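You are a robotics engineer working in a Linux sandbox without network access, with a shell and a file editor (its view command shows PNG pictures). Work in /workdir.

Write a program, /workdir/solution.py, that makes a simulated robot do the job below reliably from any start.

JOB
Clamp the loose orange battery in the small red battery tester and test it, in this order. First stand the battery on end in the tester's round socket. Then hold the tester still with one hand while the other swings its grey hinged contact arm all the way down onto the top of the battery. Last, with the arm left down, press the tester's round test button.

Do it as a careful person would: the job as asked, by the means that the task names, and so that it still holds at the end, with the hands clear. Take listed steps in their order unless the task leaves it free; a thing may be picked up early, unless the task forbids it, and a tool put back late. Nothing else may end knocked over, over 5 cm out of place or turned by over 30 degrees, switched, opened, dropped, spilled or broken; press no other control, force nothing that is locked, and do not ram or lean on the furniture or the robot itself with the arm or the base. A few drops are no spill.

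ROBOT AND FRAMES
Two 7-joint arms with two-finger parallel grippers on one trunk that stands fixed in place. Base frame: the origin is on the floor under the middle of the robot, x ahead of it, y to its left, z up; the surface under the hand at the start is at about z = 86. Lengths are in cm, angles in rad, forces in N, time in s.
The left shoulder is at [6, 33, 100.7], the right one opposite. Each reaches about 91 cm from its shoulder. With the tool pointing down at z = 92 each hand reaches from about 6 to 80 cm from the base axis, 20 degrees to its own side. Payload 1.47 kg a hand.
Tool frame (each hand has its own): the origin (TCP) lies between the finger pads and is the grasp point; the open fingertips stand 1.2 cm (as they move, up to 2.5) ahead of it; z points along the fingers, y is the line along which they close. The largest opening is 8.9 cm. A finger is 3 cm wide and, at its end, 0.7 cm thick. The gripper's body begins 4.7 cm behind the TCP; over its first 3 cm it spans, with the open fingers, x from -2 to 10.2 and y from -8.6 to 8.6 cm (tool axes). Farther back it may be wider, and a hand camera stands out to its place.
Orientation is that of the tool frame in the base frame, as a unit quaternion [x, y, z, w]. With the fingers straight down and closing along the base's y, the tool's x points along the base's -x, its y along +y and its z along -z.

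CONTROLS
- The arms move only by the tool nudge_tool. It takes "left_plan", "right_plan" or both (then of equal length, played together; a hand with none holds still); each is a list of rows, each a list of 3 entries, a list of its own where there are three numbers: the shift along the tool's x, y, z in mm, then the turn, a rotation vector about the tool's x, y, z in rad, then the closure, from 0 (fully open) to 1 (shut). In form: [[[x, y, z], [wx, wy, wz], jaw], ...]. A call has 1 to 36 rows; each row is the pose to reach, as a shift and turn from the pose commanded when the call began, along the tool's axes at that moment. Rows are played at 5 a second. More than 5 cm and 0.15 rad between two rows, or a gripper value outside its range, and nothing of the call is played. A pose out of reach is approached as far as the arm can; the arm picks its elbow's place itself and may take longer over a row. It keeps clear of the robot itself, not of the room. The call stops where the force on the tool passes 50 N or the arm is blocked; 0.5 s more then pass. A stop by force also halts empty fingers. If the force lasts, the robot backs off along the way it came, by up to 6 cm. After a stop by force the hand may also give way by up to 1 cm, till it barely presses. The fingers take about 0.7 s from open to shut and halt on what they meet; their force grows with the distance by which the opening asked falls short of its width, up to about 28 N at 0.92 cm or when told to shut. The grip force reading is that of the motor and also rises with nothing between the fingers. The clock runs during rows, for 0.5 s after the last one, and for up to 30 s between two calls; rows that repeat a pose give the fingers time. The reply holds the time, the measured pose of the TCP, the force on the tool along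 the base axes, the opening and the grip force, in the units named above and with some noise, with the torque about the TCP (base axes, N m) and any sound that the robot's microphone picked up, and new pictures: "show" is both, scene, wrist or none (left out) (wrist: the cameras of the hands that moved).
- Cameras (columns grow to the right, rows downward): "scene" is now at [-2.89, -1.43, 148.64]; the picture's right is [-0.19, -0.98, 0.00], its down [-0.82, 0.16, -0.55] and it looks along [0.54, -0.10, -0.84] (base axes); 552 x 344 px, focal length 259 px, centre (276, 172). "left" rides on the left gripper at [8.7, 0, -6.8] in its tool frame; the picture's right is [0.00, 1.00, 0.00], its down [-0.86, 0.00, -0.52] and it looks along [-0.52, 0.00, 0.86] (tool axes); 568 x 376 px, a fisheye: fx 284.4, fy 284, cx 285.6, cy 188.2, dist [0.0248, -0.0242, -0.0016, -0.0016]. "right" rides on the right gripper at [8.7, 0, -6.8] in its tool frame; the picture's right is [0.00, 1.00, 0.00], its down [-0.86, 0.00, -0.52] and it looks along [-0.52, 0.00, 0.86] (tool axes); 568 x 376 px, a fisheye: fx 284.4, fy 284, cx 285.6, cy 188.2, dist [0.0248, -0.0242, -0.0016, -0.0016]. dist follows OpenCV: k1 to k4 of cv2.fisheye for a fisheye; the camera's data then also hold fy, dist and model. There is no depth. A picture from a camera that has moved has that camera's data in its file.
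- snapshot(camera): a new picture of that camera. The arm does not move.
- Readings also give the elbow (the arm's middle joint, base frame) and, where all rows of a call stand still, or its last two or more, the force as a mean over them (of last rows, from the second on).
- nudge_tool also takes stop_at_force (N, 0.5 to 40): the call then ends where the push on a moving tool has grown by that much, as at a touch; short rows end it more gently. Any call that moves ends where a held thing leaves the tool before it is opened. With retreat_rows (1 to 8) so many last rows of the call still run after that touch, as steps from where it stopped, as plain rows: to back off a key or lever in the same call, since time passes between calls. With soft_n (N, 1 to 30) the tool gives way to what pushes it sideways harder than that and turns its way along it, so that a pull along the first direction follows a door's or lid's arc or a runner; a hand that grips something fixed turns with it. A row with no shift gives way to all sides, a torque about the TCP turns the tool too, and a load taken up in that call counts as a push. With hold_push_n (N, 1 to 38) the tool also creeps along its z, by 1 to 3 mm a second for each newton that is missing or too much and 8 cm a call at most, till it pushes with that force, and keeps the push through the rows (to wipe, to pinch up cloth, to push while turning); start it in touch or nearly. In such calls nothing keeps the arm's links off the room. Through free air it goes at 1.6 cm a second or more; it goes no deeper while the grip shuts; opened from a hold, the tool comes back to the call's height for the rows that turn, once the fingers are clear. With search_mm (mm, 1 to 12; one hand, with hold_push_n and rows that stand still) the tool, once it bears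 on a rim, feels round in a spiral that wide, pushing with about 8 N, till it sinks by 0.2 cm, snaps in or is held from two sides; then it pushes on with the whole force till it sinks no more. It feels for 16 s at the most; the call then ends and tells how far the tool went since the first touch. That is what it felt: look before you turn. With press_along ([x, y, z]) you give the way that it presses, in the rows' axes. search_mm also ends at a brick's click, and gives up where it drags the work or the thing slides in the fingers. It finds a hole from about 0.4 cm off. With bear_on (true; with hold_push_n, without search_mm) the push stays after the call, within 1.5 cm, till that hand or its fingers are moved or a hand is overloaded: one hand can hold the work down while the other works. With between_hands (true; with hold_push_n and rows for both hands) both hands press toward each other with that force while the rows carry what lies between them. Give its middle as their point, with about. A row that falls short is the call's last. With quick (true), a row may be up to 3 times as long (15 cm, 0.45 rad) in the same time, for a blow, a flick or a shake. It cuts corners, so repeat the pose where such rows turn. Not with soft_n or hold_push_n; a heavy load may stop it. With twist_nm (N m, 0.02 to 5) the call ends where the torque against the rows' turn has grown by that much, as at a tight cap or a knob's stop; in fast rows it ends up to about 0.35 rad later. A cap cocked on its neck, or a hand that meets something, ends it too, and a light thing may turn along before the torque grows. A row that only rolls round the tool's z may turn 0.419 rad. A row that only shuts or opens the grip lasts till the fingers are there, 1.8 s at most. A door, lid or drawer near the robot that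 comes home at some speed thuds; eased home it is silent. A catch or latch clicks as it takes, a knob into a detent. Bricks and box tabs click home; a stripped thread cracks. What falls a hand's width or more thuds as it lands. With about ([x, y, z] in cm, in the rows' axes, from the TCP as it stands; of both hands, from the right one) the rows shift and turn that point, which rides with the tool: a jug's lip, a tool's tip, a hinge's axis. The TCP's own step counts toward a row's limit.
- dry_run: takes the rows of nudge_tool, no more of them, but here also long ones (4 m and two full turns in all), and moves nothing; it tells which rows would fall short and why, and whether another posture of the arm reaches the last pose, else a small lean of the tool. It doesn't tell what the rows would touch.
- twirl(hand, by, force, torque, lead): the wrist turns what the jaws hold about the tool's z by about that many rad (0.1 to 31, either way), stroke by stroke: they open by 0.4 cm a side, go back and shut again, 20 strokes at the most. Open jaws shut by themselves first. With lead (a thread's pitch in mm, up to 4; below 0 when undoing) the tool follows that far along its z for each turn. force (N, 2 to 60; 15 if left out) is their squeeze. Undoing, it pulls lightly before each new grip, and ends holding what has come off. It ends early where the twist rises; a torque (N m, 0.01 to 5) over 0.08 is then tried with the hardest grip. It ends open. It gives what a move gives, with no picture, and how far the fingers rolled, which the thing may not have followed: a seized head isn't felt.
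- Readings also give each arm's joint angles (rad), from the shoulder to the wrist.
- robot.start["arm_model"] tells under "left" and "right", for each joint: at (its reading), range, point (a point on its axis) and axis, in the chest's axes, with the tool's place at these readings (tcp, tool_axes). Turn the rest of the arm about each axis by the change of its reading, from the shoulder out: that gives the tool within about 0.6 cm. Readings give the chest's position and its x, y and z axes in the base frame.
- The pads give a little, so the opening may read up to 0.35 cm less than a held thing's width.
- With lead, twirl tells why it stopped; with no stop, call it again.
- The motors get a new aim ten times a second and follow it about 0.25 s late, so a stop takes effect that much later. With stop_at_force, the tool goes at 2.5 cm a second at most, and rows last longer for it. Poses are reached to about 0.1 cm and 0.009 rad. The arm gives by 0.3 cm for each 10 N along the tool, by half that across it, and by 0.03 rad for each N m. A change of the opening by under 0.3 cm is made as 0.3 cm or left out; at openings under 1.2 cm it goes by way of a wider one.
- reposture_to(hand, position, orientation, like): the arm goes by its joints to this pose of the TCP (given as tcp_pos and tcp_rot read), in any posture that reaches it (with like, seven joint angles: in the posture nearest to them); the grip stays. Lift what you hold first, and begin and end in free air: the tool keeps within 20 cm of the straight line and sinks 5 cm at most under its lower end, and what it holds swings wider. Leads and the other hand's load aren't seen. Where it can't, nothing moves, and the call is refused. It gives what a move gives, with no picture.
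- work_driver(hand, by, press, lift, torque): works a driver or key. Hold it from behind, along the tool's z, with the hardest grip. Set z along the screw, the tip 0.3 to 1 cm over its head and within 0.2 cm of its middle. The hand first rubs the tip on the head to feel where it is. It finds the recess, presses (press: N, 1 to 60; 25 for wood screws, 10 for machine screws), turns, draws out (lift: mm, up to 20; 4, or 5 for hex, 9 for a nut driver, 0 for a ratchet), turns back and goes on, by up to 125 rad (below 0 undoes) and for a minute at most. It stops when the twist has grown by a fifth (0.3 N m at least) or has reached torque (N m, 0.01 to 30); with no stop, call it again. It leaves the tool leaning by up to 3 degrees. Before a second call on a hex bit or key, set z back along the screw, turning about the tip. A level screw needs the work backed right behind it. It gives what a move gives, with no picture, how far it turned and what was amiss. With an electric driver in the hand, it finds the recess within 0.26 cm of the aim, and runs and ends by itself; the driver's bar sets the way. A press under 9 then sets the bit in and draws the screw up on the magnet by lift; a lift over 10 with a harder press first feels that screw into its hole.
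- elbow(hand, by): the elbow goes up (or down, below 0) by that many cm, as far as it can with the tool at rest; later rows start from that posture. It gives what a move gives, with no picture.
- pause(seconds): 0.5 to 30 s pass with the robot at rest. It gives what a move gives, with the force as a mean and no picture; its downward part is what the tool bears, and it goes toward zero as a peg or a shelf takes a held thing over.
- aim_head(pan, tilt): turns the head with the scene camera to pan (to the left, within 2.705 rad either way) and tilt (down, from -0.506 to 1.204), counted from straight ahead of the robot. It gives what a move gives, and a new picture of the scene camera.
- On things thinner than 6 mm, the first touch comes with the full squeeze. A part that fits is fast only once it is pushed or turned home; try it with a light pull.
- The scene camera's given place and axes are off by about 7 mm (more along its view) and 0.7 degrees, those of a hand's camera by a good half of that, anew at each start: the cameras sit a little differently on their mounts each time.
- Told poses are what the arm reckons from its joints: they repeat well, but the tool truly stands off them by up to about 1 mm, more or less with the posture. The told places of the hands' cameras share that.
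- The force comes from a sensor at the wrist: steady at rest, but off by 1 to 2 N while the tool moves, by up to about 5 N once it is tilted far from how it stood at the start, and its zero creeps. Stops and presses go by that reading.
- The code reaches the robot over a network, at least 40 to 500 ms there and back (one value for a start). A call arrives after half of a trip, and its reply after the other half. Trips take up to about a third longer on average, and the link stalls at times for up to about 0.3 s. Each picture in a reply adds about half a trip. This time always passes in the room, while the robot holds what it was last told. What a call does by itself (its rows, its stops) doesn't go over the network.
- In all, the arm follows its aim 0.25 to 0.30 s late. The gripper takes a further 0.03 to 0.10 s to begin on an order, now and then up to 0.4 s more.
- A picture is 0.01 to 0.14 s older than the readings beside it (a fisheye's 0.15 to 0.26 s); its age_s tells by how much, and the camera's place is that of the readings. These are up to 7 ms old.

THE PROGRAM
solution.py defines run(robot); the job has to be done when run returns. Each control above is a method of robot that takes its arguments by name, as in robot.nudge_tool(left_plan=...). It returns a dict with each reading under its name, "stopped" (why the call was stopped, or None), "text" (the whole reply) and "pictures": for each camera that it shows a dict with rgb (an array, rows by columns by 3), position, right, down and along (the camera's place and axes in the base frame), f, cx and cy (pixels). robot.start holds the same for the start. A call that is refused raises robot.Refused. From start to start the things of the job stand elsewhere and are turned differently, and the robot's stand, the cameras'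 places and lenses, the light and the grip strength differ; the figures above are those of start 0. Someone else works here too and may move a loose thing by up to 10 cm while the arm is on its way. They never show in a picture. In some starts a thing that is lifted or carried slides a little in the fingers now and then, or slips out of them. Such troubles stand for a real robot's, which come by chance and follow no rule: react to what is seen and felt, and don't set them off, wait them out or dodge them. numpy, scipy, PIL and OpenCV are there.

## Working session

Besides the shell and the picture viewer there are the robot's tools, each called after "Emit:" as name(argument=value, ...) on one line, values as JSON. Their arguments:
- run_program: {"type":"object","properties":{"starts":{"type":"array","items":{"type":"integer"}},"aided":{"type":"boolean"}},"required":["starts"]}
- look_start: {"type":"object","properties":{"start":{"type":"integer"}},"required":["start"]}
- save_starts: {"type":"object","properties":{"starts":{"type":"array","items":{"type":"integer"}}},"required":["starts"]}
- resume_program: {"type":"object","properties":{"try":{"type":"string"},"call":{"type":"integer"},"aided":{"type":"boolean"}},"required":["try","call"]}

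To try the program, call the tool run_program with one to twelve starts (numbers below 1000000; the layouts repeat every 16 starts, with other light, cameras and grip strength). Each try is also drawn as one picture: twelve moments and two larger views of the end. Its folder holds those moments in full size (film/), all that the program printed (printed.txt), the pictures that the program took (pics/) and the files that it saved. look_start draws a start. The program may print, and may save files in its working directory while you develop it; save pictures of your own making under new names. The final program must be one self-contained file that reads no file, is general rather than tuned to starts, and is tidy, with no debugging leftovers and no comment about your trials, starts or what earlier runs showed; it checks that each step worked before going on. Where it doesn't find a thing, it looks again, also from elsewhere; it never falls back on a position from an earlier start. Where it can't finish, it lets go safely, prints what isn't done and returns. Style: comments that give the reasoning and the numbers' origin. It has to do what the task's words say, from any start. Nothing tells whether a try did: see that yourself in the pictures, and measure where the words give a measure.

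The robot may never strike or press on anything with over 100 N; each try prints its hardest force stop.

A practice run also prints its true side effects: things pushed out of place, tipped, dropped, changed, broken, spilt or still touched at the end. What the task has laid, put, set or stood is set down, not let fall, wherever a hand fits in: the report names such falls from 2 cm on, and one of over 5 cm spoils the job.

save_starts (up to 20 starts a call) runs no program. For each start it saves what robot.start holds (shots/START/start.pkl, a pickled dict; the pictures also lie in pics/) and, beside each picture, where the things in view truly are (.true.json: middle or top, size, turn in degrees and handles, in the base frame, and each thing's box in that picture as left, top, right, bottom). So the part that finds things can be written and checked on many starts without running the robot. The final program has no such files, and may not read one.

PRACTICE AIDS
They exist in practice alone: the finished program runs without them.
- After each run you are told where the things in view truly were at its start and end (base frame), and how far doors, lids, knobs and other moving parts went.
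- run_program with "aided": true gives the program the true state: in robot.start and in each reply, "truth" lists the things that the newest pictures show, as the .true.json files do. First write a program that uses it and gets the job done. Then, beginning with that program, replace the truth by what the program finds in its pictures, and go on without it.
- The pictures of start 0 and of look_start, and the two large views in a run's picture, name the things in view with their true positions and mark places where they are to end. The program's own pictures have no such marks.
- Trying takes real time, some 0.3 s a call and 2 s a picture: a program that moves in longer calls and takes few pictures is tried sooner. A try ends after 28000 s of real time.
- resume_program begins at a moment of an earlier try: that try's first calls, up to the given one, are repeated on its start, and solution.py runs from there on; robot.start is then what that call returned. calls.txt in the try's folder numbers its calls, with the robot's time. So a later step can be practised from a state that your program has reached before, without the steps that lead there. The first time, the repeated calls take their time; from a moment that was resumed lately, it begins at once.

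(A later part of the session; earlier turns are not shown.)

View /workdir/runs/025_start2049/film.png

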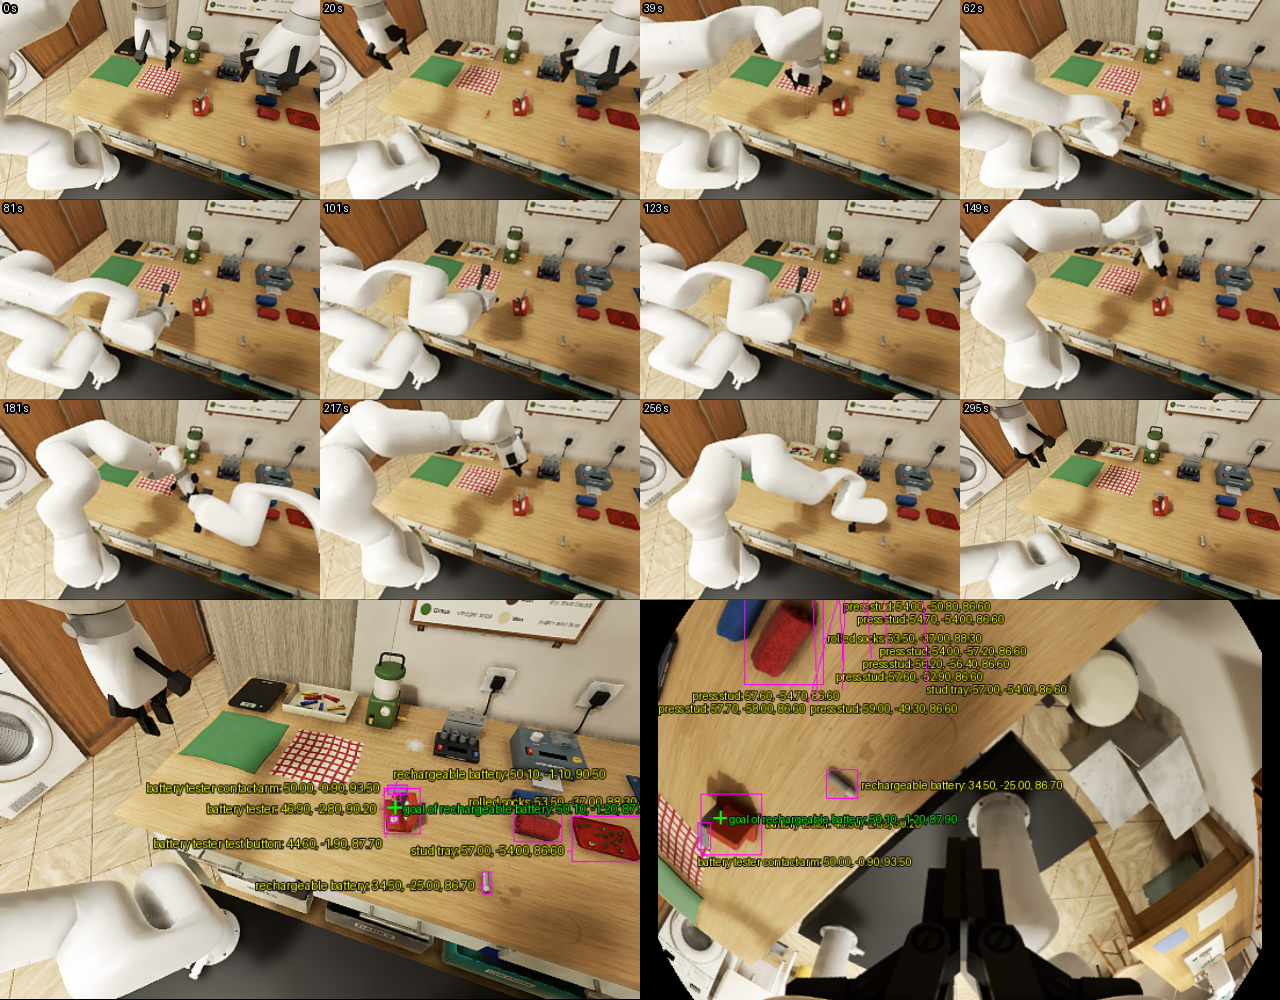

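Emit:
run_program(starts=[8103,9112,10121,11130,12139,13148,14157,15166,16175,17184,18193,19202])

```text
start 8103: the program ran to its end; ended at 195 s after 110 calls; force stops 0; side effects: none; picture: runs/026_start8103/film.png
truly, at the start (base frame, cm): rechargeable battery middle [37.5, 7.0, 86.7], turned -90.0 degrees; tester slot top [38.1, -3.9, 87.9], turned 176.0 degrees; battery tester middle [34.6, -4.5, 90.2], turned 176.0 degrees; battery tester contact arm middle [38.0, -6.2, 95.6], turned to 95.0 degrees (shut 0.0, open 95.0); battery tester test button middle [32.7, -2.9, 87.7], slid to -0.0 (shut 0.0, open 0.2); rechargeable battery middle [34.5, -30.0, 86.7], turned -90.0 degrees; checked tea towel middle [62.7, 19.8, 86.1], its own corners [[50.5, 32.3, 86.1], [50.0, 8.5, 86.1], [74.1, 7.8, 86.1], [74.6, 31.7, 86.1]], 100% lying open; rolled socks middle [53.5, -42.0, 88.3]
truly, at the end (base frame, cm): rechargeable battery middle [38.1, -3.7, 90.5], turned -92.0 degrees; tester slot top [38.1, -3.8, 87.9], turned 177.0 degrees; battery tester middle [34.6, -4.3, 90.2], turned 177.0 degrees; battery tester contact arm middle [38.1, -3.4, 93.5], turned to 5.1 degrees (shut 0.0, open 95.0); battery tester test button middle [32.6, -2.8, 87.7], slid to -0.0 (shut 0.0, open 0.2); rechargeable battery middle [34.5, -30.0, 86.7], turned -90.0 degrees; rolled socks middle [53.5, -42.0, 88.3]; press stud middle [54.0, -55.8, 86.6], turned -90.0 degrees; press stud middle [54.7, -59.0, 86.6], turned -90.0 degrees; press stud middle [54.0, -62.2, 86.6], turned -90.0 degrees; press stud middle [57.6, -57.9, 86.6], turned -90.0 degrees; press stud middle [59.0, -54.3, 86.6], turned -90.0 degrees; stud tray middle [57.0, -59.0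, 86.6], turned -90.0 degrees; press stud middle [56.2, -61.4, 86.6], turned -90.0 degrees; stud press lever middle [60.4, -77.0, 112.7], turned to -0.0 degrees (shut 0.0, open 28.0); press stud middle [57.6, -59.7, 86.6], turned -90.0 degrees
truly, parts that move: battery tester contact arm turns from 0 (shut) to 95 (open) degrees: 95 at the start, 3.7 to 95 on the way, 5.1 at the end; battery tester test button slides from 0 (shut) to 2 (open) mm: -0 at the start, -0 to 2 on the way, -0 at the end; middle bench drawer slides from 0 (shut) to 328 (open) mm: 0 at the start, 0 to 0 on the way, 0 at the end; stud press lever turns from 0 (shut) to 28 (open) degrees: -0 at the start, -0 to -0 on the way, -0 at the end; battery charger power switch slides from 0 (shut) to 12 (open) mm: 0 at the start, 0 to 0 on the way, 0 at the end; felt pads drawer slides from 0 (shut) to 105 (open) mm: 0 at the start, 0 to 0 on the way, 0 at the end; left bench drawer slides from 0 (shut) to 328 (open) mm: 0 at the start, 0 to 0 on the way, 0 at the end
Done: the battery is clamped in the tester and tested.

start 9112: the program ran to its end; ended at 271 s after 143 calls; force stops 0; side effects: none; picture: runs/026_start9112/film.png
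truly, at the start (base frame, cm): rechargeable battery middle [42.5, 12.0, 86.7], turned -90.0 degrees; tester slot top [40.0, 0.5, 87.9], turned -137.0 degrees; battery tester middle [38.0, -2.4, 90.2], turned -137.0 degrees; battery tester contact arm middle [41.6, -1.1, 95.6], turned to 95.0 degrees (shut 0.0, open 95.0); battery tester test button middle [35.5, -2.7, 87.7], slid to -0.0 (shut 0.0, open 0.2); rechargeable battery middle [39.5, -25.0, 86.7], turned -90.0 degrees; rolled socks middle [58.5, -37.0, 88.3]; middle bench drawer middle [47.2, -8.3, 72.2], slid to 0.0 (shut 0.0, open 32.8)
truly, at the end (base frame, cm): rechargeable battery middle [40.1, 0.7, 90.5], turned -26.0 degrees; tester slot top [40.1, 0.7, 87.9], turned -137.0 degrees; battery tester middle [38.0, -2.2, 90.2], turned -137.0 degrees; battery tester contact arm middle [39.9, 0.9, 93.5], turned to 5.1 degrees (shut 0.0, open 95.0); battery tester test button middle [35.6, -2.5, 87.7], slid to -0.0 (shut 0.0, open 0.2); rechargeable battery middle [39.5, -25.0, 86.7], turned -90.0 degrees; felt pads drawer middle [47.0, -80.5, 131.1], slid to 0.0 (shut 0.0, open 10.5); rolled socks middle [58.5, -37.0, 88.3]; press stud middle [59.0, -50.8, 86.6], turned -90.0 degrees; tap seals drawer middle [47.0, -80.5, 138.1], slid to 0.0 (shut 0.0, open 10.5); press stud middle [59.7, -54.0, 86.6], turned -90.0 degrees; press stud middle [59.0, -57.2, 86.6], turned -90.0 degrees
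truly, parts that move: battery tester contact arm turns from 0 (shut) to 95 (open) degrees: 95 at the start, 3 to 95 on the way, 5.1 at the end; battery tester test button slides from 0 (shut) to 2 (open) mm: -0 at the start, -0 to 2 on the way, -0 at the end; middle bench drawer slides from 0 (shut) to 328 (open) mm: 0 at the start, 0 to 0 on the way, 0 at the end; stud press lever turns from 0 (shut) to 28 (open) degrees: -0 at the start, -0 to -0 on the way, -0 at the end; left bench drawer slides from 0 (shut) to 328 (open) mm: 0 at the start, 0 to 0 on the way, 0 at the end; battery charger power switch slides from 0 (shut) to 12 (open) mm: 0 at the start, 0 to 0 on the way, 0 at the end; wind-up lantern power switch slides from 0 (shut) to 12 (open) mm: -0 at the start, -0 to -0 on the way, -0 at the end; battery charger fast switch slides from 0 (shut) to 12 (open) mm: 0 at the start, 0 to 0 on the way, 0 at the end
Done: the battery is clamped in the tester and tested.

start 10121: the program ran to its end; ended at 217 s after 108 calls; force stops 0; side effects: none; picture: runs/026_start10121/film.png
truly, at the start (base frame, cm): rechargeable battery middle [37.5, 7.0, 86.7], turned -90.0 degrees; tester slot top [40.7, -4.9, 87.9], turned 83.0 degrees; battery tester middle [40.4, -1.4, 90.2], turned 83.0 degrees; battery tester contact arm middle [38.4, -4.7, 95.6], turned to 95.0 degrees (shut 0.0, open 95.0); battery tester test button middle [42.0, 0.4, 87.7], slid to -0.0 (shut 0.0, open 0.2); rechargeable battery middle [34.5, -30.0, 86.7], turned -90.0 degrees; rolled socks middle [53.5, -42.0, 88.3]; middle bench drawer middle [42.2, -13.3, 72.2], slid to 0.0 (shut 0.0, open 32.8); checked tea towel middle [62.7, 19.8, 86.1], its own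 corners [[50.5, 32.3, 86.1], [50.0, 8.5, 86.1], [74.1, 7.8, 86.1], [74.6, 31.7, 86.1]], 100% lying open; rolled socks middle [62.5, -42.0, 88.6]
truly, at the end (base frame, cm): rechargeable battery middle [40.7, -4.9, 90.5], turned -176.0 degrees; tester slot top [40.7, -4.9, 87.9], turned 83.0 degrees; battery tester middle [40.4, -1.4, 90.2], turned 83.0 degrees; battery tester contact arm middle [41.1, -5.0, 93.5], turned to 4.5 degrees (shut 0.0, open 95.0); battery tester test button middle [42.1, 0.5, 87.7], slid to -0.0 (shut 0.0, open 0.2); rechargeable battery middle [34.5, -30.0, 86.7], turned -90.0 degrees; rolled socks middle [53.5, -42.0, 88.3]; press stud middle [54.0, -55.8, 86.6], turned -90.0 degrees; press stud middle [54.7, -59.0, 86.6], turned -90.0 degrees; press stud middle [54.0, -62.2, 86.6], turned -90.0 degrees; felt pads drawer middle [42.0, -85.5, 131.1], slid to 0.0 (shut 0.0, open 10.5); press stud middle [57.6, -57.9, 86.6], turned -90.0 degrees; press stud middle [59.0, -54.3, 86.6], turned -90.0 degrees; stud tray middle [57.0, -59.0, 86.6], turned -90.0 degrees; press stud middle [56.2, -61.4, 86.6], turned -90.0 degrees; stud press lever middle [60.4, -77.0, 112.7], turned to -0.0 degrees (shut 0.0, open 28.0)
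truly, parts that move: battery tester contact arm turns from 0 (shut) to 95 (open) degrees: 95 at the start, 3.3 to 95 on the way, 4.5 at the end; battery tester test button slides from 0 (shut) to 2 (open) mm: -0 at the start, -0 to 2 on the way, -0 at the end; middle bench drawer slides from 0 (shut) to 328 (open) mm: 0 at the start, 0 to 0 on the way, 0 at the end; stud press lever turns from 0 (shut) to 28 (open) degrees: -0 at the start, -0 to -0 on the way, -0 at the end; battery charger power switch slides from 0 (shut) to 12 (open) mm: 0 at the start, 0 to 0 on the way, 0 at the end; battery charger contact arm turns from 0 (shut) to 95 (open) degrees: 95 at the start, 95 to 95 on the way, 95 at the end; wind-up lantern power switch slides from 0 (shut) to 12 (open) mm: -0 at the start, -0 to -0 on the way, -0 at the end; left bench drawer slides from 0 (shut) to 328 (open) mm: 0 at the start, 0 to 0 on the way, 0 at the end
Done: the battery is clamped in the tester and tested.

start 11130: the program ran to its end; ended at 222 s after 112 calls; force stops 0; side effects: none; picture: runs/026_start11130/film.png
truly, at the start (base frame, cm): rechargeable battery middle [37.5, 12.0, 86.7], turned -90.0 degrees; tester slot top [33.7, 2.3, 87.9], turned -32.0 degrees; battery tester middle [37.0, 1.1, 90.2], turned -32.0 degrees; battery tester contact arm middle [34.8, 4.2, 95.6], turned to 95.0 degrees (shut 0.0, open 95.0); battery tester test button middle [38.0, -1.2, 87.7], slid to -0.0 (shut 0.0, open 0.2); rechargeable battery middle [34.5, -25.0, 86.7], turned -90.0 degrees
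truly, at the end (base frame, cm): rechargeable battery middle [33.7, 2.3, 90.5], turned 79.0 degrees; tester slot top [33.7, 2.3, 87.9], turned -32.0 degrees; battery tester middle [37.1, 1.1, 90.2], turned -32.0 degrees; battery tester contact arm middle [33.5, 2.0, 93.5], turned to 5.0 degrees (shut 0.0, open 95.0); battery tester test button middle [38.0, -1.2, 87.7], slid to -0.0 (shut 0.0, open 0.2); rechargeable battery middle [34.5, -25.0, 86.7], turned -90.0 degrees; rolled socks middle [53.5, -37.0, 88.3]; press stud middle [54.0, -50.8, 86.6], turned -90.0 degrees; stud press lever middle [60.4, -72.0, 112.7], turned to -0.0 degrees (shut 0.0, open 28.0); press stud middle [54.7, -54.0, 86.6], turned -90.0 degrees; press stud middle [54.0, -57.2, 86.6], turned -90.0 degrees; press stud middle [56.2, -56.4, 86.6], turned -90.0 degrees; press stud middle [57.6, -52.9, 86.6], turned -90.0 degrees; stud tray middle [57.0, -54.0, 86.6], turned -90.0 degrees; press stud middle [57.6, -54.7, 86.6], turned -90.0 degrees; press stud middle [59.0, -49.3, 86.6], turned -90.0 degrees
truly, parts that move: battery tester contact arm turns from 0 (shut) to 95 (open) degrees: 95 at the start, 3.2 to 95 on the way, 5 at the end; battery tester test button slides from 0 (shut) to 2 (open) mm: -0 at the start, -0 to 2 on the way, -0 at the end; stud press lever turns from 0 (shut) to 28 (open) degrees: -0 at the start, -0 to -0 on the way, -0 at the end; middle bench drawer slides from 0 (shut) to 328 (open) mm: 0 at the start, 0 to 0 on the way, 0 at the end; left bench drawer slides from 0 (shut) to 328 (open) mm: 0 at the start, 0 to 0 on the way, 0 at the end; battery charger power switch slides from 0 (shut) to 12 (open) mm: 0 at the start, 0 to 0 on the way, 0 at the end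; battery charger fast switch slides from 0 (shut) to 12 (open) mm: 0 at the start, 0 to 0 on the way, 0 at the end; wind-up lantern power switch slides from 0 (shut) to 12 (open) mm: -0 at the start, -0 to -0 on the way, -0 at the end
Done: the battery is clamped in the tester and tested.

start 12139: the program ran to its end; ended at 207 s after 114 calls; force stops 0; side effects: none; picture: runs/026_start12139/film.png
truly, at the start (base frame, cm): rechargeable battery middle [42.5, 7.0, 86.7], turned -90.0 degrees; tester slot top [48.2, -10.4, 87.9], turned 138.0 degrees; battery tester middle [45.1, -8.6, 90.2], turned 138.0 degrees; battery tester contact arm middle [46.7, -12.1, 95.6], turned to 95.0 degrees (shut 0.0, open 95.0); battery tester test button middle [44.6, -6.2, 87.7], slid to -0.0 (shut 0.0, open 0.2); rechargeable battery middle [39.5, -30.0, 86.7], turned -90.0 degrees; checked tea towel middle [67.7, 19.8, 86.1], its own corners [[55.5, 32.3, 86.1], [55.0, 8.5, 86.1], [79.1, 7.8, 86.1], [79.6, 31.7, 86.1]], 100% lying open
truly, at the end (base frame, cm): rechargeable battery middle [48.2, -10.5, 90.5], turned -115.0 degrees; tester slot top [48.2, -10.5, 87.9], turned 138.0 degrees; battery tester middle [45.1, -8.7, 90.2], turned 138.0 degrees; battery tester contact arm middle [48.4, -10.2, 93.5], turned to 4.7 degrees (shut 0.0, open 95.0); battery tester test button middle [44.6, -6.3, 87.7], slid to -0.0 (shut 0.0, open 0.2); rechargeable battery middle [39.5, -30.0, 86.7], turned -90.0 degrees; rolled socks middle [58.5, -42.0, 88.3]; press stud middle [59.0, -55.8, 86.6], turned -90.0 degrees
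truly, parts that move: battery tester contact arm turns from 0 (shut) to 95 (open) degrees: 95 at the start, 3.4 to 95 on the way, 4.7 at the end; battery tester test button slides from 0 (shut) to 2 (open) mm: -0 at the start, -0 to 2 on the way, -0 at the end; middle bench drawer slides from 0 (shut) to 328 (open) mm: 0 at the start, 0 to 0 on the way, 0 at the end; battery charger power switch slides from 0 (shut) to 12 (open) mm: 0 at the start, 0 to 0 on the way, 0 at the end; wind-up lantern power switch slides from 0 (shut) to 12 (open) mm: -0 at the start, -0 to -0 on the way, -0 at the end; battery charger fast switch slides from 0 (shut) to 12 (open) mm: 0 at the start, 0 to 0 on the way, 0 at the end; battery charger contact arm turns from 0 (shut) to 95 (open) degrees: 95 at the start, 95 to 95 on the way, 95 at the end; tag printer power switch slides from 0 (shut) to 12 (open) mm: 0 at the start, 0 to 0 on the way, 0 at the end
Done: the battery is clamped in the tester and tested.

start 13148: the program ran to its end; ended at 231 s after 109 calls; force stops 0; side effects: none; picture: runs/026_start13148/film.png
truly, at the start (base frame, cm): rechargeable battery middle [37.5, 12.0, 86.7], turned -90.0 degrees; tester slot top [43.5, -1.2, 87.9], turned -149.0 degrees; battery tester middle [40.8, -3.6, 90.2], turned -149.0 degrees; battery tester contact arm middle [44.6, -3.2, 95.6], turned to 95.0 degrees (shut 0.0, open 95.0); battery tester test button middle [38.4, -3.4, 87.7], slid to -0.0 (shut 0.0, open 0.2); rechargeable battery middle [34.5, -25.0, 86.7], turned -90.0 degrees; rolled socks middle [53.5, -37.0, 88.3]; middle bench drawer middle [42.2, -8.3, 72.2], slid to 0.0 (shut 0.0, open 32.8); rolled socks middle [62.5,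 -37.0, 88.6]
truly, at the end (base frame, cm): rechargeable battery middle [43.5, -1.2, 90.5], turned -29.0 degrees; tester slot top [43.5, -1.2, 87.9], turned -149.0 degrees; battery tester middle [40.9, -3.6, 90.2], turned -149.0 degrees; battery tester contact arm middle [43.3, -0.9, 93.5], turned to 4.8 degrees (shut 0.0, open 95.0); battery tester test button middle [38.4, -3.4, 87.7], slid to -0.0 (shut 0.0, open 0.2); rechargeable battery middle [34.5, -25.0, 86.7], turned -90.0 degrees; rolled socks middle [53.5, -37.0, 88.3]; press stud middle [54.0, -50.8, 86.6], turned -90.0 degrees; press stud middle [54.7, -54.0, 86.6], turned -90.0 degrees; press stud middle [54.0, -57.2, 86.6], turned -90.0 degrees; press stud middle [56.2, -56.4, 86.6], turned -90.0 degrees; press stud middle [57.6, -52.9, 86.6], turned -90.0 degrees; stud tray middle [57.0, -54.0, 86.6], turned -90.0 degrees; press stud middle [57.6, -54.7, 86.6], turned -90.0 degrees; press stud middle [59.0, -49.3, 86.6], turned -90.0 degrees; press stud middle [57.7, -58.0, 86.6], turned -90.0 degrees
truly, parts that move: battery tester contact arm turns from 0 (shut) to 95 (open) degrees: 95 at the start, 3.5 to 95 on the way, 4.8 at the end; battery tester test button slides from 0 (shut) to 2 (open) mm: -0 at the start, -0 to 2 on the way, -0 at the end; middle bench drawer slides from 0 (shut) to 328 (open) mm: 0 at the start, 0 to 0 on the way, 0 at the end; stud press lever turns from 0 (shut) to 28 (open) degrees: -0 at the start, -0 to -0 on the way, -0 at the end; battery charger power switch slides from 0 (shut) to 12 (open) mm: 0 at the start, 0 to 0 on the way, 0 at the end; battery charger fast switch slides from 0 (shut) to 12 (open) mm: 0 at the start, 0 to 0 on the way, 0 at the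 end; felt pads drawer slides from 0 (shut) to 105 (open) mm: 0 at the start, 0 to 0 on the way, 0 at the end; rubber feet drawer slides from 0 (shut) to 105 (open) mm: 0 at the start, 0 to 0 on the way, 0 at the end
Done: the battery is clamped in the tester and tested.

start 14157: the program ran to its end; ended at 202 s after 107 calls; force stops 0; side effects: none; picture: runs/026_start14157/film.png
truly, at the start (base frame, cm): rechargeable battery middle [37.5, 2.0, 86.7], turned -90.0 degrees; tester slot top [33.4, -13.6, 87.9], turned 2.0 degrees; battery tester middle [36.9, -12.7, 90.2], turned 2.0 degrees; battery tester contact arm middle [33.3, -11.3, 95.6], turned to 95.0 degrees (shut 0.0, open 95.0); battery tester test button middle [38.9, -14.0, 87.7], slid to -0.0 (shut 0.0, open 0.2); rechargeable battery middle [34.5, -35.0, 86.7], turned -90.0 degrees; checked tea towel middle [62.7, 14.8, 86.1], its own corners [[50.5, 27.3, 86.1], [50.0, 3.5, 86.1], [74.1, 2.8, 86.1], [74.6, 26.7, 86.1]], 100% lying open; rolled socks middle [53.5, -47.0, 88.3]; rolled socks middle [62.5, -47.0, 88.6]; wind-up lantern power switch middle [83.6, 2.8, 89.0], slid to -0.0 (shut 0.0, open 1.2)
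truly, at the end (base frame, cm): rechargeable battery middle [33.4, -13.5, 90.5], turned 113.0 degrees; tester slot top [33.4, -13.5, 87.9], turned 2.0 degrees; battery tester middle [36.9, -12.6, 90.2], turned 2.0 degrees; battery tester contact arm middle [33.4, -13.9, 93.5], turned to 4.8 degrees (shut 0.0, open 95.0); battery tester test button middle [38.9, -14.0, 87.7], slid to -0.0 (shut 0.0, open 0.2); rechargeable battery middle [34.5, -35.0, 86.7], turned -90.0 degrees; rolled socks middle [53.5, -47.0, 88.3]; rolled socks middle [62.5, -47.0, 88.6]
truly, parts that move: battery tester contact arm turns from 0 (shut) to 95 (open) degrees: 95 at the start, 3.3 to 95 on the way, 4.8 at the end; battery tester test button slides from 0 (shut) to 2 (open) mm: -0 at the start, -0 to 2 on the way, -0 at the end; wind-up lantern power switch slides from 0 (shut) to 12 (open) mm: -0 at the start, -0 to -0 on the way, -0 at the end; middle bench drawer slides from 0 (shut) to 328 (open) mm: 0 at the start, 0 to 0 on the way, 0 at the end; left bench drawer slides from 0 (shut) to 328 (open) mm: 0 at the start, 0 to 0 on the way, 0 at the end
Done: the battery is clamped in the tester and tested.

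start 15166: the program ran to its end; ended at 265 s after 117 calls; force stops 0; side effects: none; picture: runs/026_start15166/film.png
truly, at the start (base frame, cm): rechargeable battery middle [37.5, 12.0, 86.7], turned -90.0 degrees; tester slot top [28.5, 1.4, 87.9], turned -38.0 degrees; battery tester middle [31.8, -0.2, 90.2], turned -38.0 degrees; battery tester contact arm middle [30.0, 3.2, 95.6], turned to 95.0 degrees (shut 0.0, open 95.0); battery tester test button middle [32.4, -2.6, 87.7], slid to -0.0 (shut 0.0, open 0.2); rechargeable battery middle [34.5, -25.0, 86.7], turned -90.0 degrees; rolled socks middle [53.5, -37.0, 88.3]; middle bench drawer middle [42.2, -8.3, 72.2], slid to 0.0 (shut 0.0, open 32.8); rolled socks middle [62.5, -37.0, 88.6]; checked tea towel middle [62.7, 24.8, 86.1], its own corners [[50.5, 37.3, 86.1], [50.0, 13.5, 86.1], [74.1, 12.8, 86.1], [74.6, 36.7, 86.1]], 100% lying open
truly, at the end (base frame, cm): rechargeable battery middle [28.5, 1.3, 90.5], turned 71.0 degrees; tester slot top [28.5, 1.3, 87.9], turned -38.0 degrees; battery tester middle [31.7, -0.3, 90.2], turned -38.0 degrees; battery tester contact arm middle [28.3, 1.0, 93.5], turned to 4.9 degrees (shut 0.0, open 95.0); battery tester test button middle [32.4, -2.7, 87.7], slid to -0.0 (shut 0.0, open 0.2); rechargeable battery middle [34.5, -25.0, 86.7], turned -90.0 degrees; rolled socks middle [53.5, -37.0, 88.3]; press stud middle [54.0, -50.8, 86.6], turned -90.0 degrees; press stud middle [54.7, -54.0, 86.6], turned -90.0 degrees; press stud middle [54.0, -57.2, 86.6], turned -90.0 degrees; press stud middle [56.2, -56.4, 86.6], turned -90.0 degrees; press stud middle [57.6, -52.9, 86.6], turned -90.0 degrees; stud tray middle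 [57.0, -54.0, 86.6], turned -90.0 degrees; press stud middle [57.6, -54.7, 86.6], turned -90.0 degrees; press stud middle [59.0, -49.3, 86.6], turned -90.0 degrees; press stud middle [57.7, -58.0, 86.6], turned -90.0 degrees
truly, parts that move: battery tester contact arm turns from 0 (shut) to 95 (open) degrees: 95 at the start, 3.3 to 95 on the way, 4.9 at the end; battery tester test button slides from 0 (shut) to 2 (open) mm: -0 at the start, -0 to 2 on the way, -0 at the end; middle bench drawer slides from 0 (shut) to 328 (open) mm: 0 at the start, 0 to 0 on the way, 0 at the end; stud press lever turns from 0 (shut) to 28 (open) degrees: -0 at the start, -0 to -0 on the way, -0 at the end; left bench drawer slides from 0 (shut) to 328 (open) mm: 0 at the start, 0 to 0 on the way, 0 at the end; rubber feet drawer slides from 0 (shut) to 105 (open) mm: 0 at the start, 0 to 0 on the way, 0 at the end; battery charger power switch slides from 0 (shut) to 12 (open) mm: 0 at the start, 0 to 0 on the way, 0 at the end
Done: the battery is clamped in the tester and tested.

start 16175: the program ran to its end; ended at 217 s after 108 calls; force stops 0; side effects: none; picture: runs/026_start16175/film.png
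truly, at the start (base frame, cm): rechargeable battery middle [37.5, 12.0, 86.7], turned -90.0 degrees; tester slot top [33.1, -3.7, 87.9], turned -11.0 degrees; battery tester middle [36.6, -3.7, 90.2], turned -11.0 degrees; battery tester contact arm middle [33.5, -1.5, 95.6], turned to 95.0 degrees (shut 0.0, open 95.0); battery tester test button middle [38.3, -5.5, 87.7], slid to -0.0 (shut 0.0, open 0.2); rechargeable battery middle [34.5, -25.0, 86.7], turned -90.0 degrees; rolled socks middle [53.5, -37.0, 88.3]; checked tea towel middle [62.7, 24.8, 86.1], its own corners [[50.5, 37.3, 86.1], [50.0, 13.5, 86.1], [74.1, 12.8, 86.1], [74.6, 36.7, 86.1]], 100% lying open
truly, at the end (base frame, cm): rechargeable battery middle [33.1, -3.9, 90.5], turned 100.0 degrees; tester slot top [33.1, -3.8, 87.9], turned -11.0 degrees; battery tester middle [36.7, -3.8, 90.2], turned -11.0 degrees; battery tester contact arm middle [33.0, -4.2, 93.5], turned to 4.5 degrees (shut 0.0, open 95.0); battery tester test button middle [38.3, -5.6, 87.7], slid to -0.0 (shut 0.0, open 0.2); rechargeable battery middle [34.5, -25.0, 86.7], turned -90.0 degrees; rolled socks middle [53.5, -37.0, 88.3]; press stud middle [54.0, -50.8, 86.6], turned -90.0 degrees; press stud middle [54.7, -54.0, 86.6], turned -90.0 degrees; press stud middle [54.0, -57.2, 86.6], turned -90.0 degrees; press stud middle [56.2, -56.4, 86.6], turned -90.0 degrees; press stud middle [57.6, -52.9, 86.6], turned -90.0 degrees; stud tray middle [57.0, -54.0, 86.6], turned -90.0 degrees; press stud middle [57.6, -54.7, 86.6], turned -90.0 degrees; press stud middle [59.0, -49.3, 86.6], turned -90.0 degrees; press stud middle [57.7, -58.0, 86.6], turned -90.0 degrees
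truly, parts that move: battery tester contact arm turns from 0 (shut) to 95 (open) degrees: 95 at the start, 3.5 to 95 on the way, 4.5 at the end; battery tester test button slides from 0 (shut) to 2 (open) mm: -0 at the start, -0 to 2 on the way, -0 at the end; stud press lever turns from 0 (shut) to 28 (open) degrees: -0 at the start, -0 to -0 on the way, -0 at the end; middle bench drawer slides from 0 (shut) to 328 (open) mm: 0 at the start, 0 to 0 on the way, 0 at the end; left bench drawer slides from 0 (shut) to 328 (open) mm: 0 at the start, 0 to 0 on the way, 0 at the end; battery charger power switch slides from 0 (shut) to 12 (open) mm: 0 at the start, 0 to 0 on the way, 0 at the end; battery charger fast switch slides from 0 (shut) to 12 (open) mm: 0 at the start, 0 to 0 on the way, 0 at the end; wind-up lantern power switch slides from 0 (shut) to 12 (open) mm: -0 at the start, -0 to -0 on the way, -0 at the end
Done: the battery is clamped in the tester and tested.

start 17184: the program ran to its end; ended at 277 s after 149 calls; force stops 0; side effects: none; picture: runs/026_start17184/film.png
truly, at the start (base frame, cm): rechargeable battery middle [37.5, 7.0, 86.7], turned -90.0 degrees; tester slot top [42.2, -5.6, 87.9], turned -167.0 degrees; battery tester middle [39.0, -7.1, 90.2], turned -167.0 degrees; battery tester contact arm middle [42.7, -7.8, 95.6], turned to 95.0 degrees (shut 0.0, open 95.0); battery tester test button middle [36.7, -6.1, 87.7], slid to -0.0 (shut 0.0, open 0.2); rechargeable battery middle [34.5, -30.0, 86.7], turned -90.0 degrees; checked tea towel middle [62.7, 19.8, 86.1], its own corners [[50.5, 32.3, 86.1], [50.0, 8.5, 86.1], [74.1, 7.8, 86.1], [74.6, 31.7, 86.1]], 100% lying open; rolled socks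 middle [53.5, -42.0, 88.3]
truly, at the end (base frame, cm): rechargeable battery middle [42.2, -5.4, 90.5], turned -75.0 degrees; tester slot top [42.2, -5.5, 87.9], turned -167.0 degrees; battery tester middle [39.0, -7.0, 90.2], turned -167.0 degrees; battery tester contact arm middle [42.1, -5.1, 93.5], turned to 5.1 degrees (shut 0.0, open 95.0); battery tester test button middle [36.7, -6.0, 87.7], slid to -0.0 (shut 0.0, open 0.2); rechargeable battery middle [34.5, -30.0, 86.7], turned -90.0 degrees; rolled socks middle [53.5, -42.0, 88.3]; press stud middle [54.0, -55.8, 86.6], turned -90.0 degrees; press stud middle [54.7, -59.0, 86.6], turned -90.0 degrees; press stud middle [54.0, -62.2, 86.6], turned -90.0 degrees; press stud middle [57.6, -57.9, 86.6], turned -90.0 degrees; press stud middle [59.0, -54.3, 86.6], turned -90.0 degrees; stud tray middle [57.0, -59.0, 86.6], turned -90.0 degrees; press stud middle [56.2, -61.4, 86.6], turned -90.0 degrees; stud press lever middle [60.4, -77.0, 112.7], turned to -0.0 degrees (shut 0.0, open 28.0); press stud middle [57.6, -59.7, 86.6], turned -90.0 degrees
truly, parts that move: battery tester contact arm turns from 0 (shut) to 95 (open) degrees: 95 at the start, 3.3 to 95 on the way, 5.1 at the end; battery tester test button slides from 0 (shut) to 2 (open) mm: -0 at the start, -0 to 2 on the way, -0 at the end; stud press lever turns from 0 (shut) to 28 (open) degrees: -0 at the start, -0 to -0 on the way, -0 at the end; middle bench drawer slides from 0 (shut) to 328 (open) mm: 0 at the start, 0 to 0 on the way, 0 at the end; battery charger power switch slides from 0 (shut) to 12 (open) mm: 0 at the start, 0 to 0 on the way, 0 at the end; battery charger fast switch slides from 0 (shut) to 12 (open) mm: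 0 at the start, 0 to 0 on the way, 0 at the end; felt pads drawer slides from 0 (shut) to 105 (open) mm: 0 at the start, 0 to 0 on the way, 0 at the end; left bench drawer slides from 0 (shut) to 328 (open) mm: 0 at the start, 0 to 0 on the way, 0 at the end
Trying to stand it in the socket: the battery has slipped out of the fingers
Trying to stand it in the socket: the battery has slipped out of the fingers
Done: the battery is clamped in the tester and tested.

start 18193: the program ran to its end; ended at 250 s after 116 calls; force stops 0; side effects: none; picture: runs/026_start18193/film.png
truly, at the start (base frame, cm): rechargeable battery middle [37.5, 12.0, 86.7], turned -90.0 degrees; tester slot top [50.1, -1.2, 87.9], turned -166.0 degrees; battery tester middle [46.9, -2.9, 90.2], turned -166.0 degrees; battery tester contact arm middle [50.6, -3.4, 95.6], turned to 95.0 degrees (shut 0.0, open 95.0); battery tester test button middle [44.6, -1.9, 87.7], slid to -0.0 (shut 0.0, open 0.2); rechargeable battery middle [34.5, -25.0, 86.7], turned -90.0 degrees; checked tea towel middle [62.7, 24.8, 86.1], its own corners [[50.5, 37.3, 86.1], [50.0, 13.5, 86.1], [74.1, 12.8, 86.1], [74.6, 36.7, 86.1]], 100% lying open; rolled socks middle [53.5, -37.0, 88.3]
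truly, at the end (base frame, cm): rechargeable battery middle [50.1, -1.2, 90.5], turned -76.0 degrees; tester slot top [50.1, -1.3, 87.9], turned -165.0 degrees; battery tester middle [46.9, -2.9, 90.2], turned -165.0 degrees; battery tester contact arm middle [50.0, -0.9, 93.5], turned to 4.9 degrees (shut 0.0, open 95.0); battery tester test button middle [44.6, -2.0, 87.7], slid to -0.0 (shut 0.0, open 0.2); rechargeable battery middle [34.5, -25.0, 86.7], turned -90.0 degrees; rolled socks middle [53.5, -37.0, 88.3]; press stud middle [54.0, -50.8, 86.6], turned -90.0 degrees; stud press lever middle [60.4, -72.0, 112.7], turned to -0.0 degrees (shut 0.0, open 28.0); press stud middle [54.7, -54.0, 86.6], turned -90.0 degrees; press stud middle [54.0, -57.2, 86.6], turned -90.0 degrees; press stud middle [56.2, -56.4, 86.6], turned -90.0 degrees; press stud middle [57.6, -52.9, 86.6], turned -90.0 degrees; stud tray middle [57.0, -54.0, 86.6], turned -90.0 degrees; press stud middle [57.6, -54.7, 86.6], turned -90.0 degrees; press stud middle [59.0, -49.3, 86.6], turned -90.0 degrees
truly, parts that move: battery tester contact arm turns from 0 (shut) to 95 (open) degrees: 95 at the start, 3.6 to 95 on the way, 4.9 at the end; battery tester test button slides from 0 (shut) to 2 (open) mm: -0 at the start, -0 to 2 on the way, -0 at the end; stud press lever turns from 0 (shut) to 28 (open) degrees: -0 at the start, -0 to -0 on the way, -0 at the end; battery charger power switch slides from 0 (shut) to 12 (open) mm: 0 at the start, 0 to 0 on the way, 0 at the end; middle bench drawer slides from 0 (shut) to 328 (open) mm: 0 at the start, 0 to 0 on the way, 0 at the end; battery charger fast switch slides from 0 (shut) to 12 (open) mm: 0 at the start, 0 to 0 on the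 way, 0 at the end; wind-up lantern crank turns from 0 (shut) to 360 (open) degrees: -0 at the start, -0 to -0 on the way, -0 at the end; felt pads drawer slides from 0 (shut) to 105 (open) mm: 0 at the start, 0 to 0 on the way, 0 at the end
Done: the battery is clamped in the tester and tested.

start 19202: the program ran to its end; ended at 241 s after 113 calls; force stops 0; side effects: none; picture: runs/026_start19202/film.png
truly, at the start (base frame, cm): rechargeable battery middle [37.5, 2.0, 86.7], turned -90.0 degrees; tester slot top [43.9, -3.1, 87.9], turned -141.0 degrees; battery tester middle [41.7, -5.9, 90.2], turned -141.0 degrees; battery tester contact arm middle [45.3, -4.9, 95.6], turned to 95.0 degrees (shut 0.0, open 95.0); battery tester test button middle [39.2, -6.0, 87.7], slid to -0.0 (shut 0.0, open 0.2); rechargeable battery middle [34.5, -35.0, 86.7], turned -90.0 degrees; checked tea towel middle [62.7, 14.8, 86.1], its own corners [[50.5, 27.3, 86.1], [50.0, 3.5, 86.1], [74.1, 2.8, 86.1], [74.6, 26.7, 86.1]], 100% lying open; middle bench drawer middle [42.2, -18.3, 72.2], slid to 0.0 (shut 0.0, open 32.8); rolled socks middle [53.5, -47.0, 88.3]; left bench drawer middle [42.2, 32.4, 72.1], slid to 0.0 (shut 0.0, open 32.8)
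truly, at the end (base frame, cm): rechargeable battery middle [43.9, -3.0, 90.5], turned -20.0 degrees; tester slot top [43.9, -3.0, 87.9], turned -141.0 degrees; battery tester middle [41.7, -5.8, 90.2], turned -141.0 degrees; battery tester contact arm middle [43.7, -2.8, 93.5], turned to 5.1 degrees (shut 0.0, open 95.0); battery tester test button middle [39.2, -5.9, 87.7], slid to -0.0 (shut 0.0, open 0.2); rechargeable battery middle [34.5, -35.0, 86.7], turned -90.0 degrees; rolled socks middle [53.5, -47.0, 88.3]; press stud middle [54.0, -60.8, 86.6], turned -90.0 degrees; press stud middle [54.7, -64.0, 86.6], turned -90.0 degrees; rolled socks middle [62.5, -47.0, 88.6]; press stud middle [59.0, -59.3, 86.6], turned -90.0 degrees; press stud middle [54.0, -67.2, 86.6], turned -90.0 degrees
truly, parts that move: battery tester contact arm turns from 0 (shut) to 95 (open) degrees: 95 at the start, 3 to 95 on the way, 5.1 at the end; battery tester test button slides from 0 (shut) to 2 (open) mm: -0 at the start, -0 to 2 on the way, -0 at the end; middle bench drawer slides from 0 (shut) to 328 (open) mm: 0 at the start, 0 to 0 on the way, 0 at the end; left bench drawer slides from 0 (shut) to 328 (open) mm: 0 at the start, 0 to 0 on the way, 0 at the end; battery charger power switch slides from 0 (shut) to 12 (open) mm: 0 at the start, 0 to 0 on the way, 0 at the end; wind-up lantern power switch slides from 0 (shut) to 12 (open) mm: -0 at the start, -0 to -0 on the way, -0 at the end; wind-up lantern crank turns from 0 (shut) to 360 (open) degrees: -0 at the start, -0 to -0 on the way, -0 at the end; clothes peg jaw turns from 0 (shut) to 17 (open) degrees: -0 at the start, -0 to -0 on the way, -0 at the end
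Done: the battery is clamped in the tester and tested.
```

```bash
cd /workdir && for s in 1040 2049 28; do echo == $s; grep -n -i -E "left the tool|thud" runs/025_start$s/calls.txt | cut -c1-260; done; head -5 runs/025_start28/calls.txt | cut -c1-200
```

```text
== 1040
== 2049
== 28
1 2.4 s reposture_to
2 4.0 s reposture_to
3 5.1 s nudge_tool
4 6.2 s pause
5 6.5 s snapshot
```

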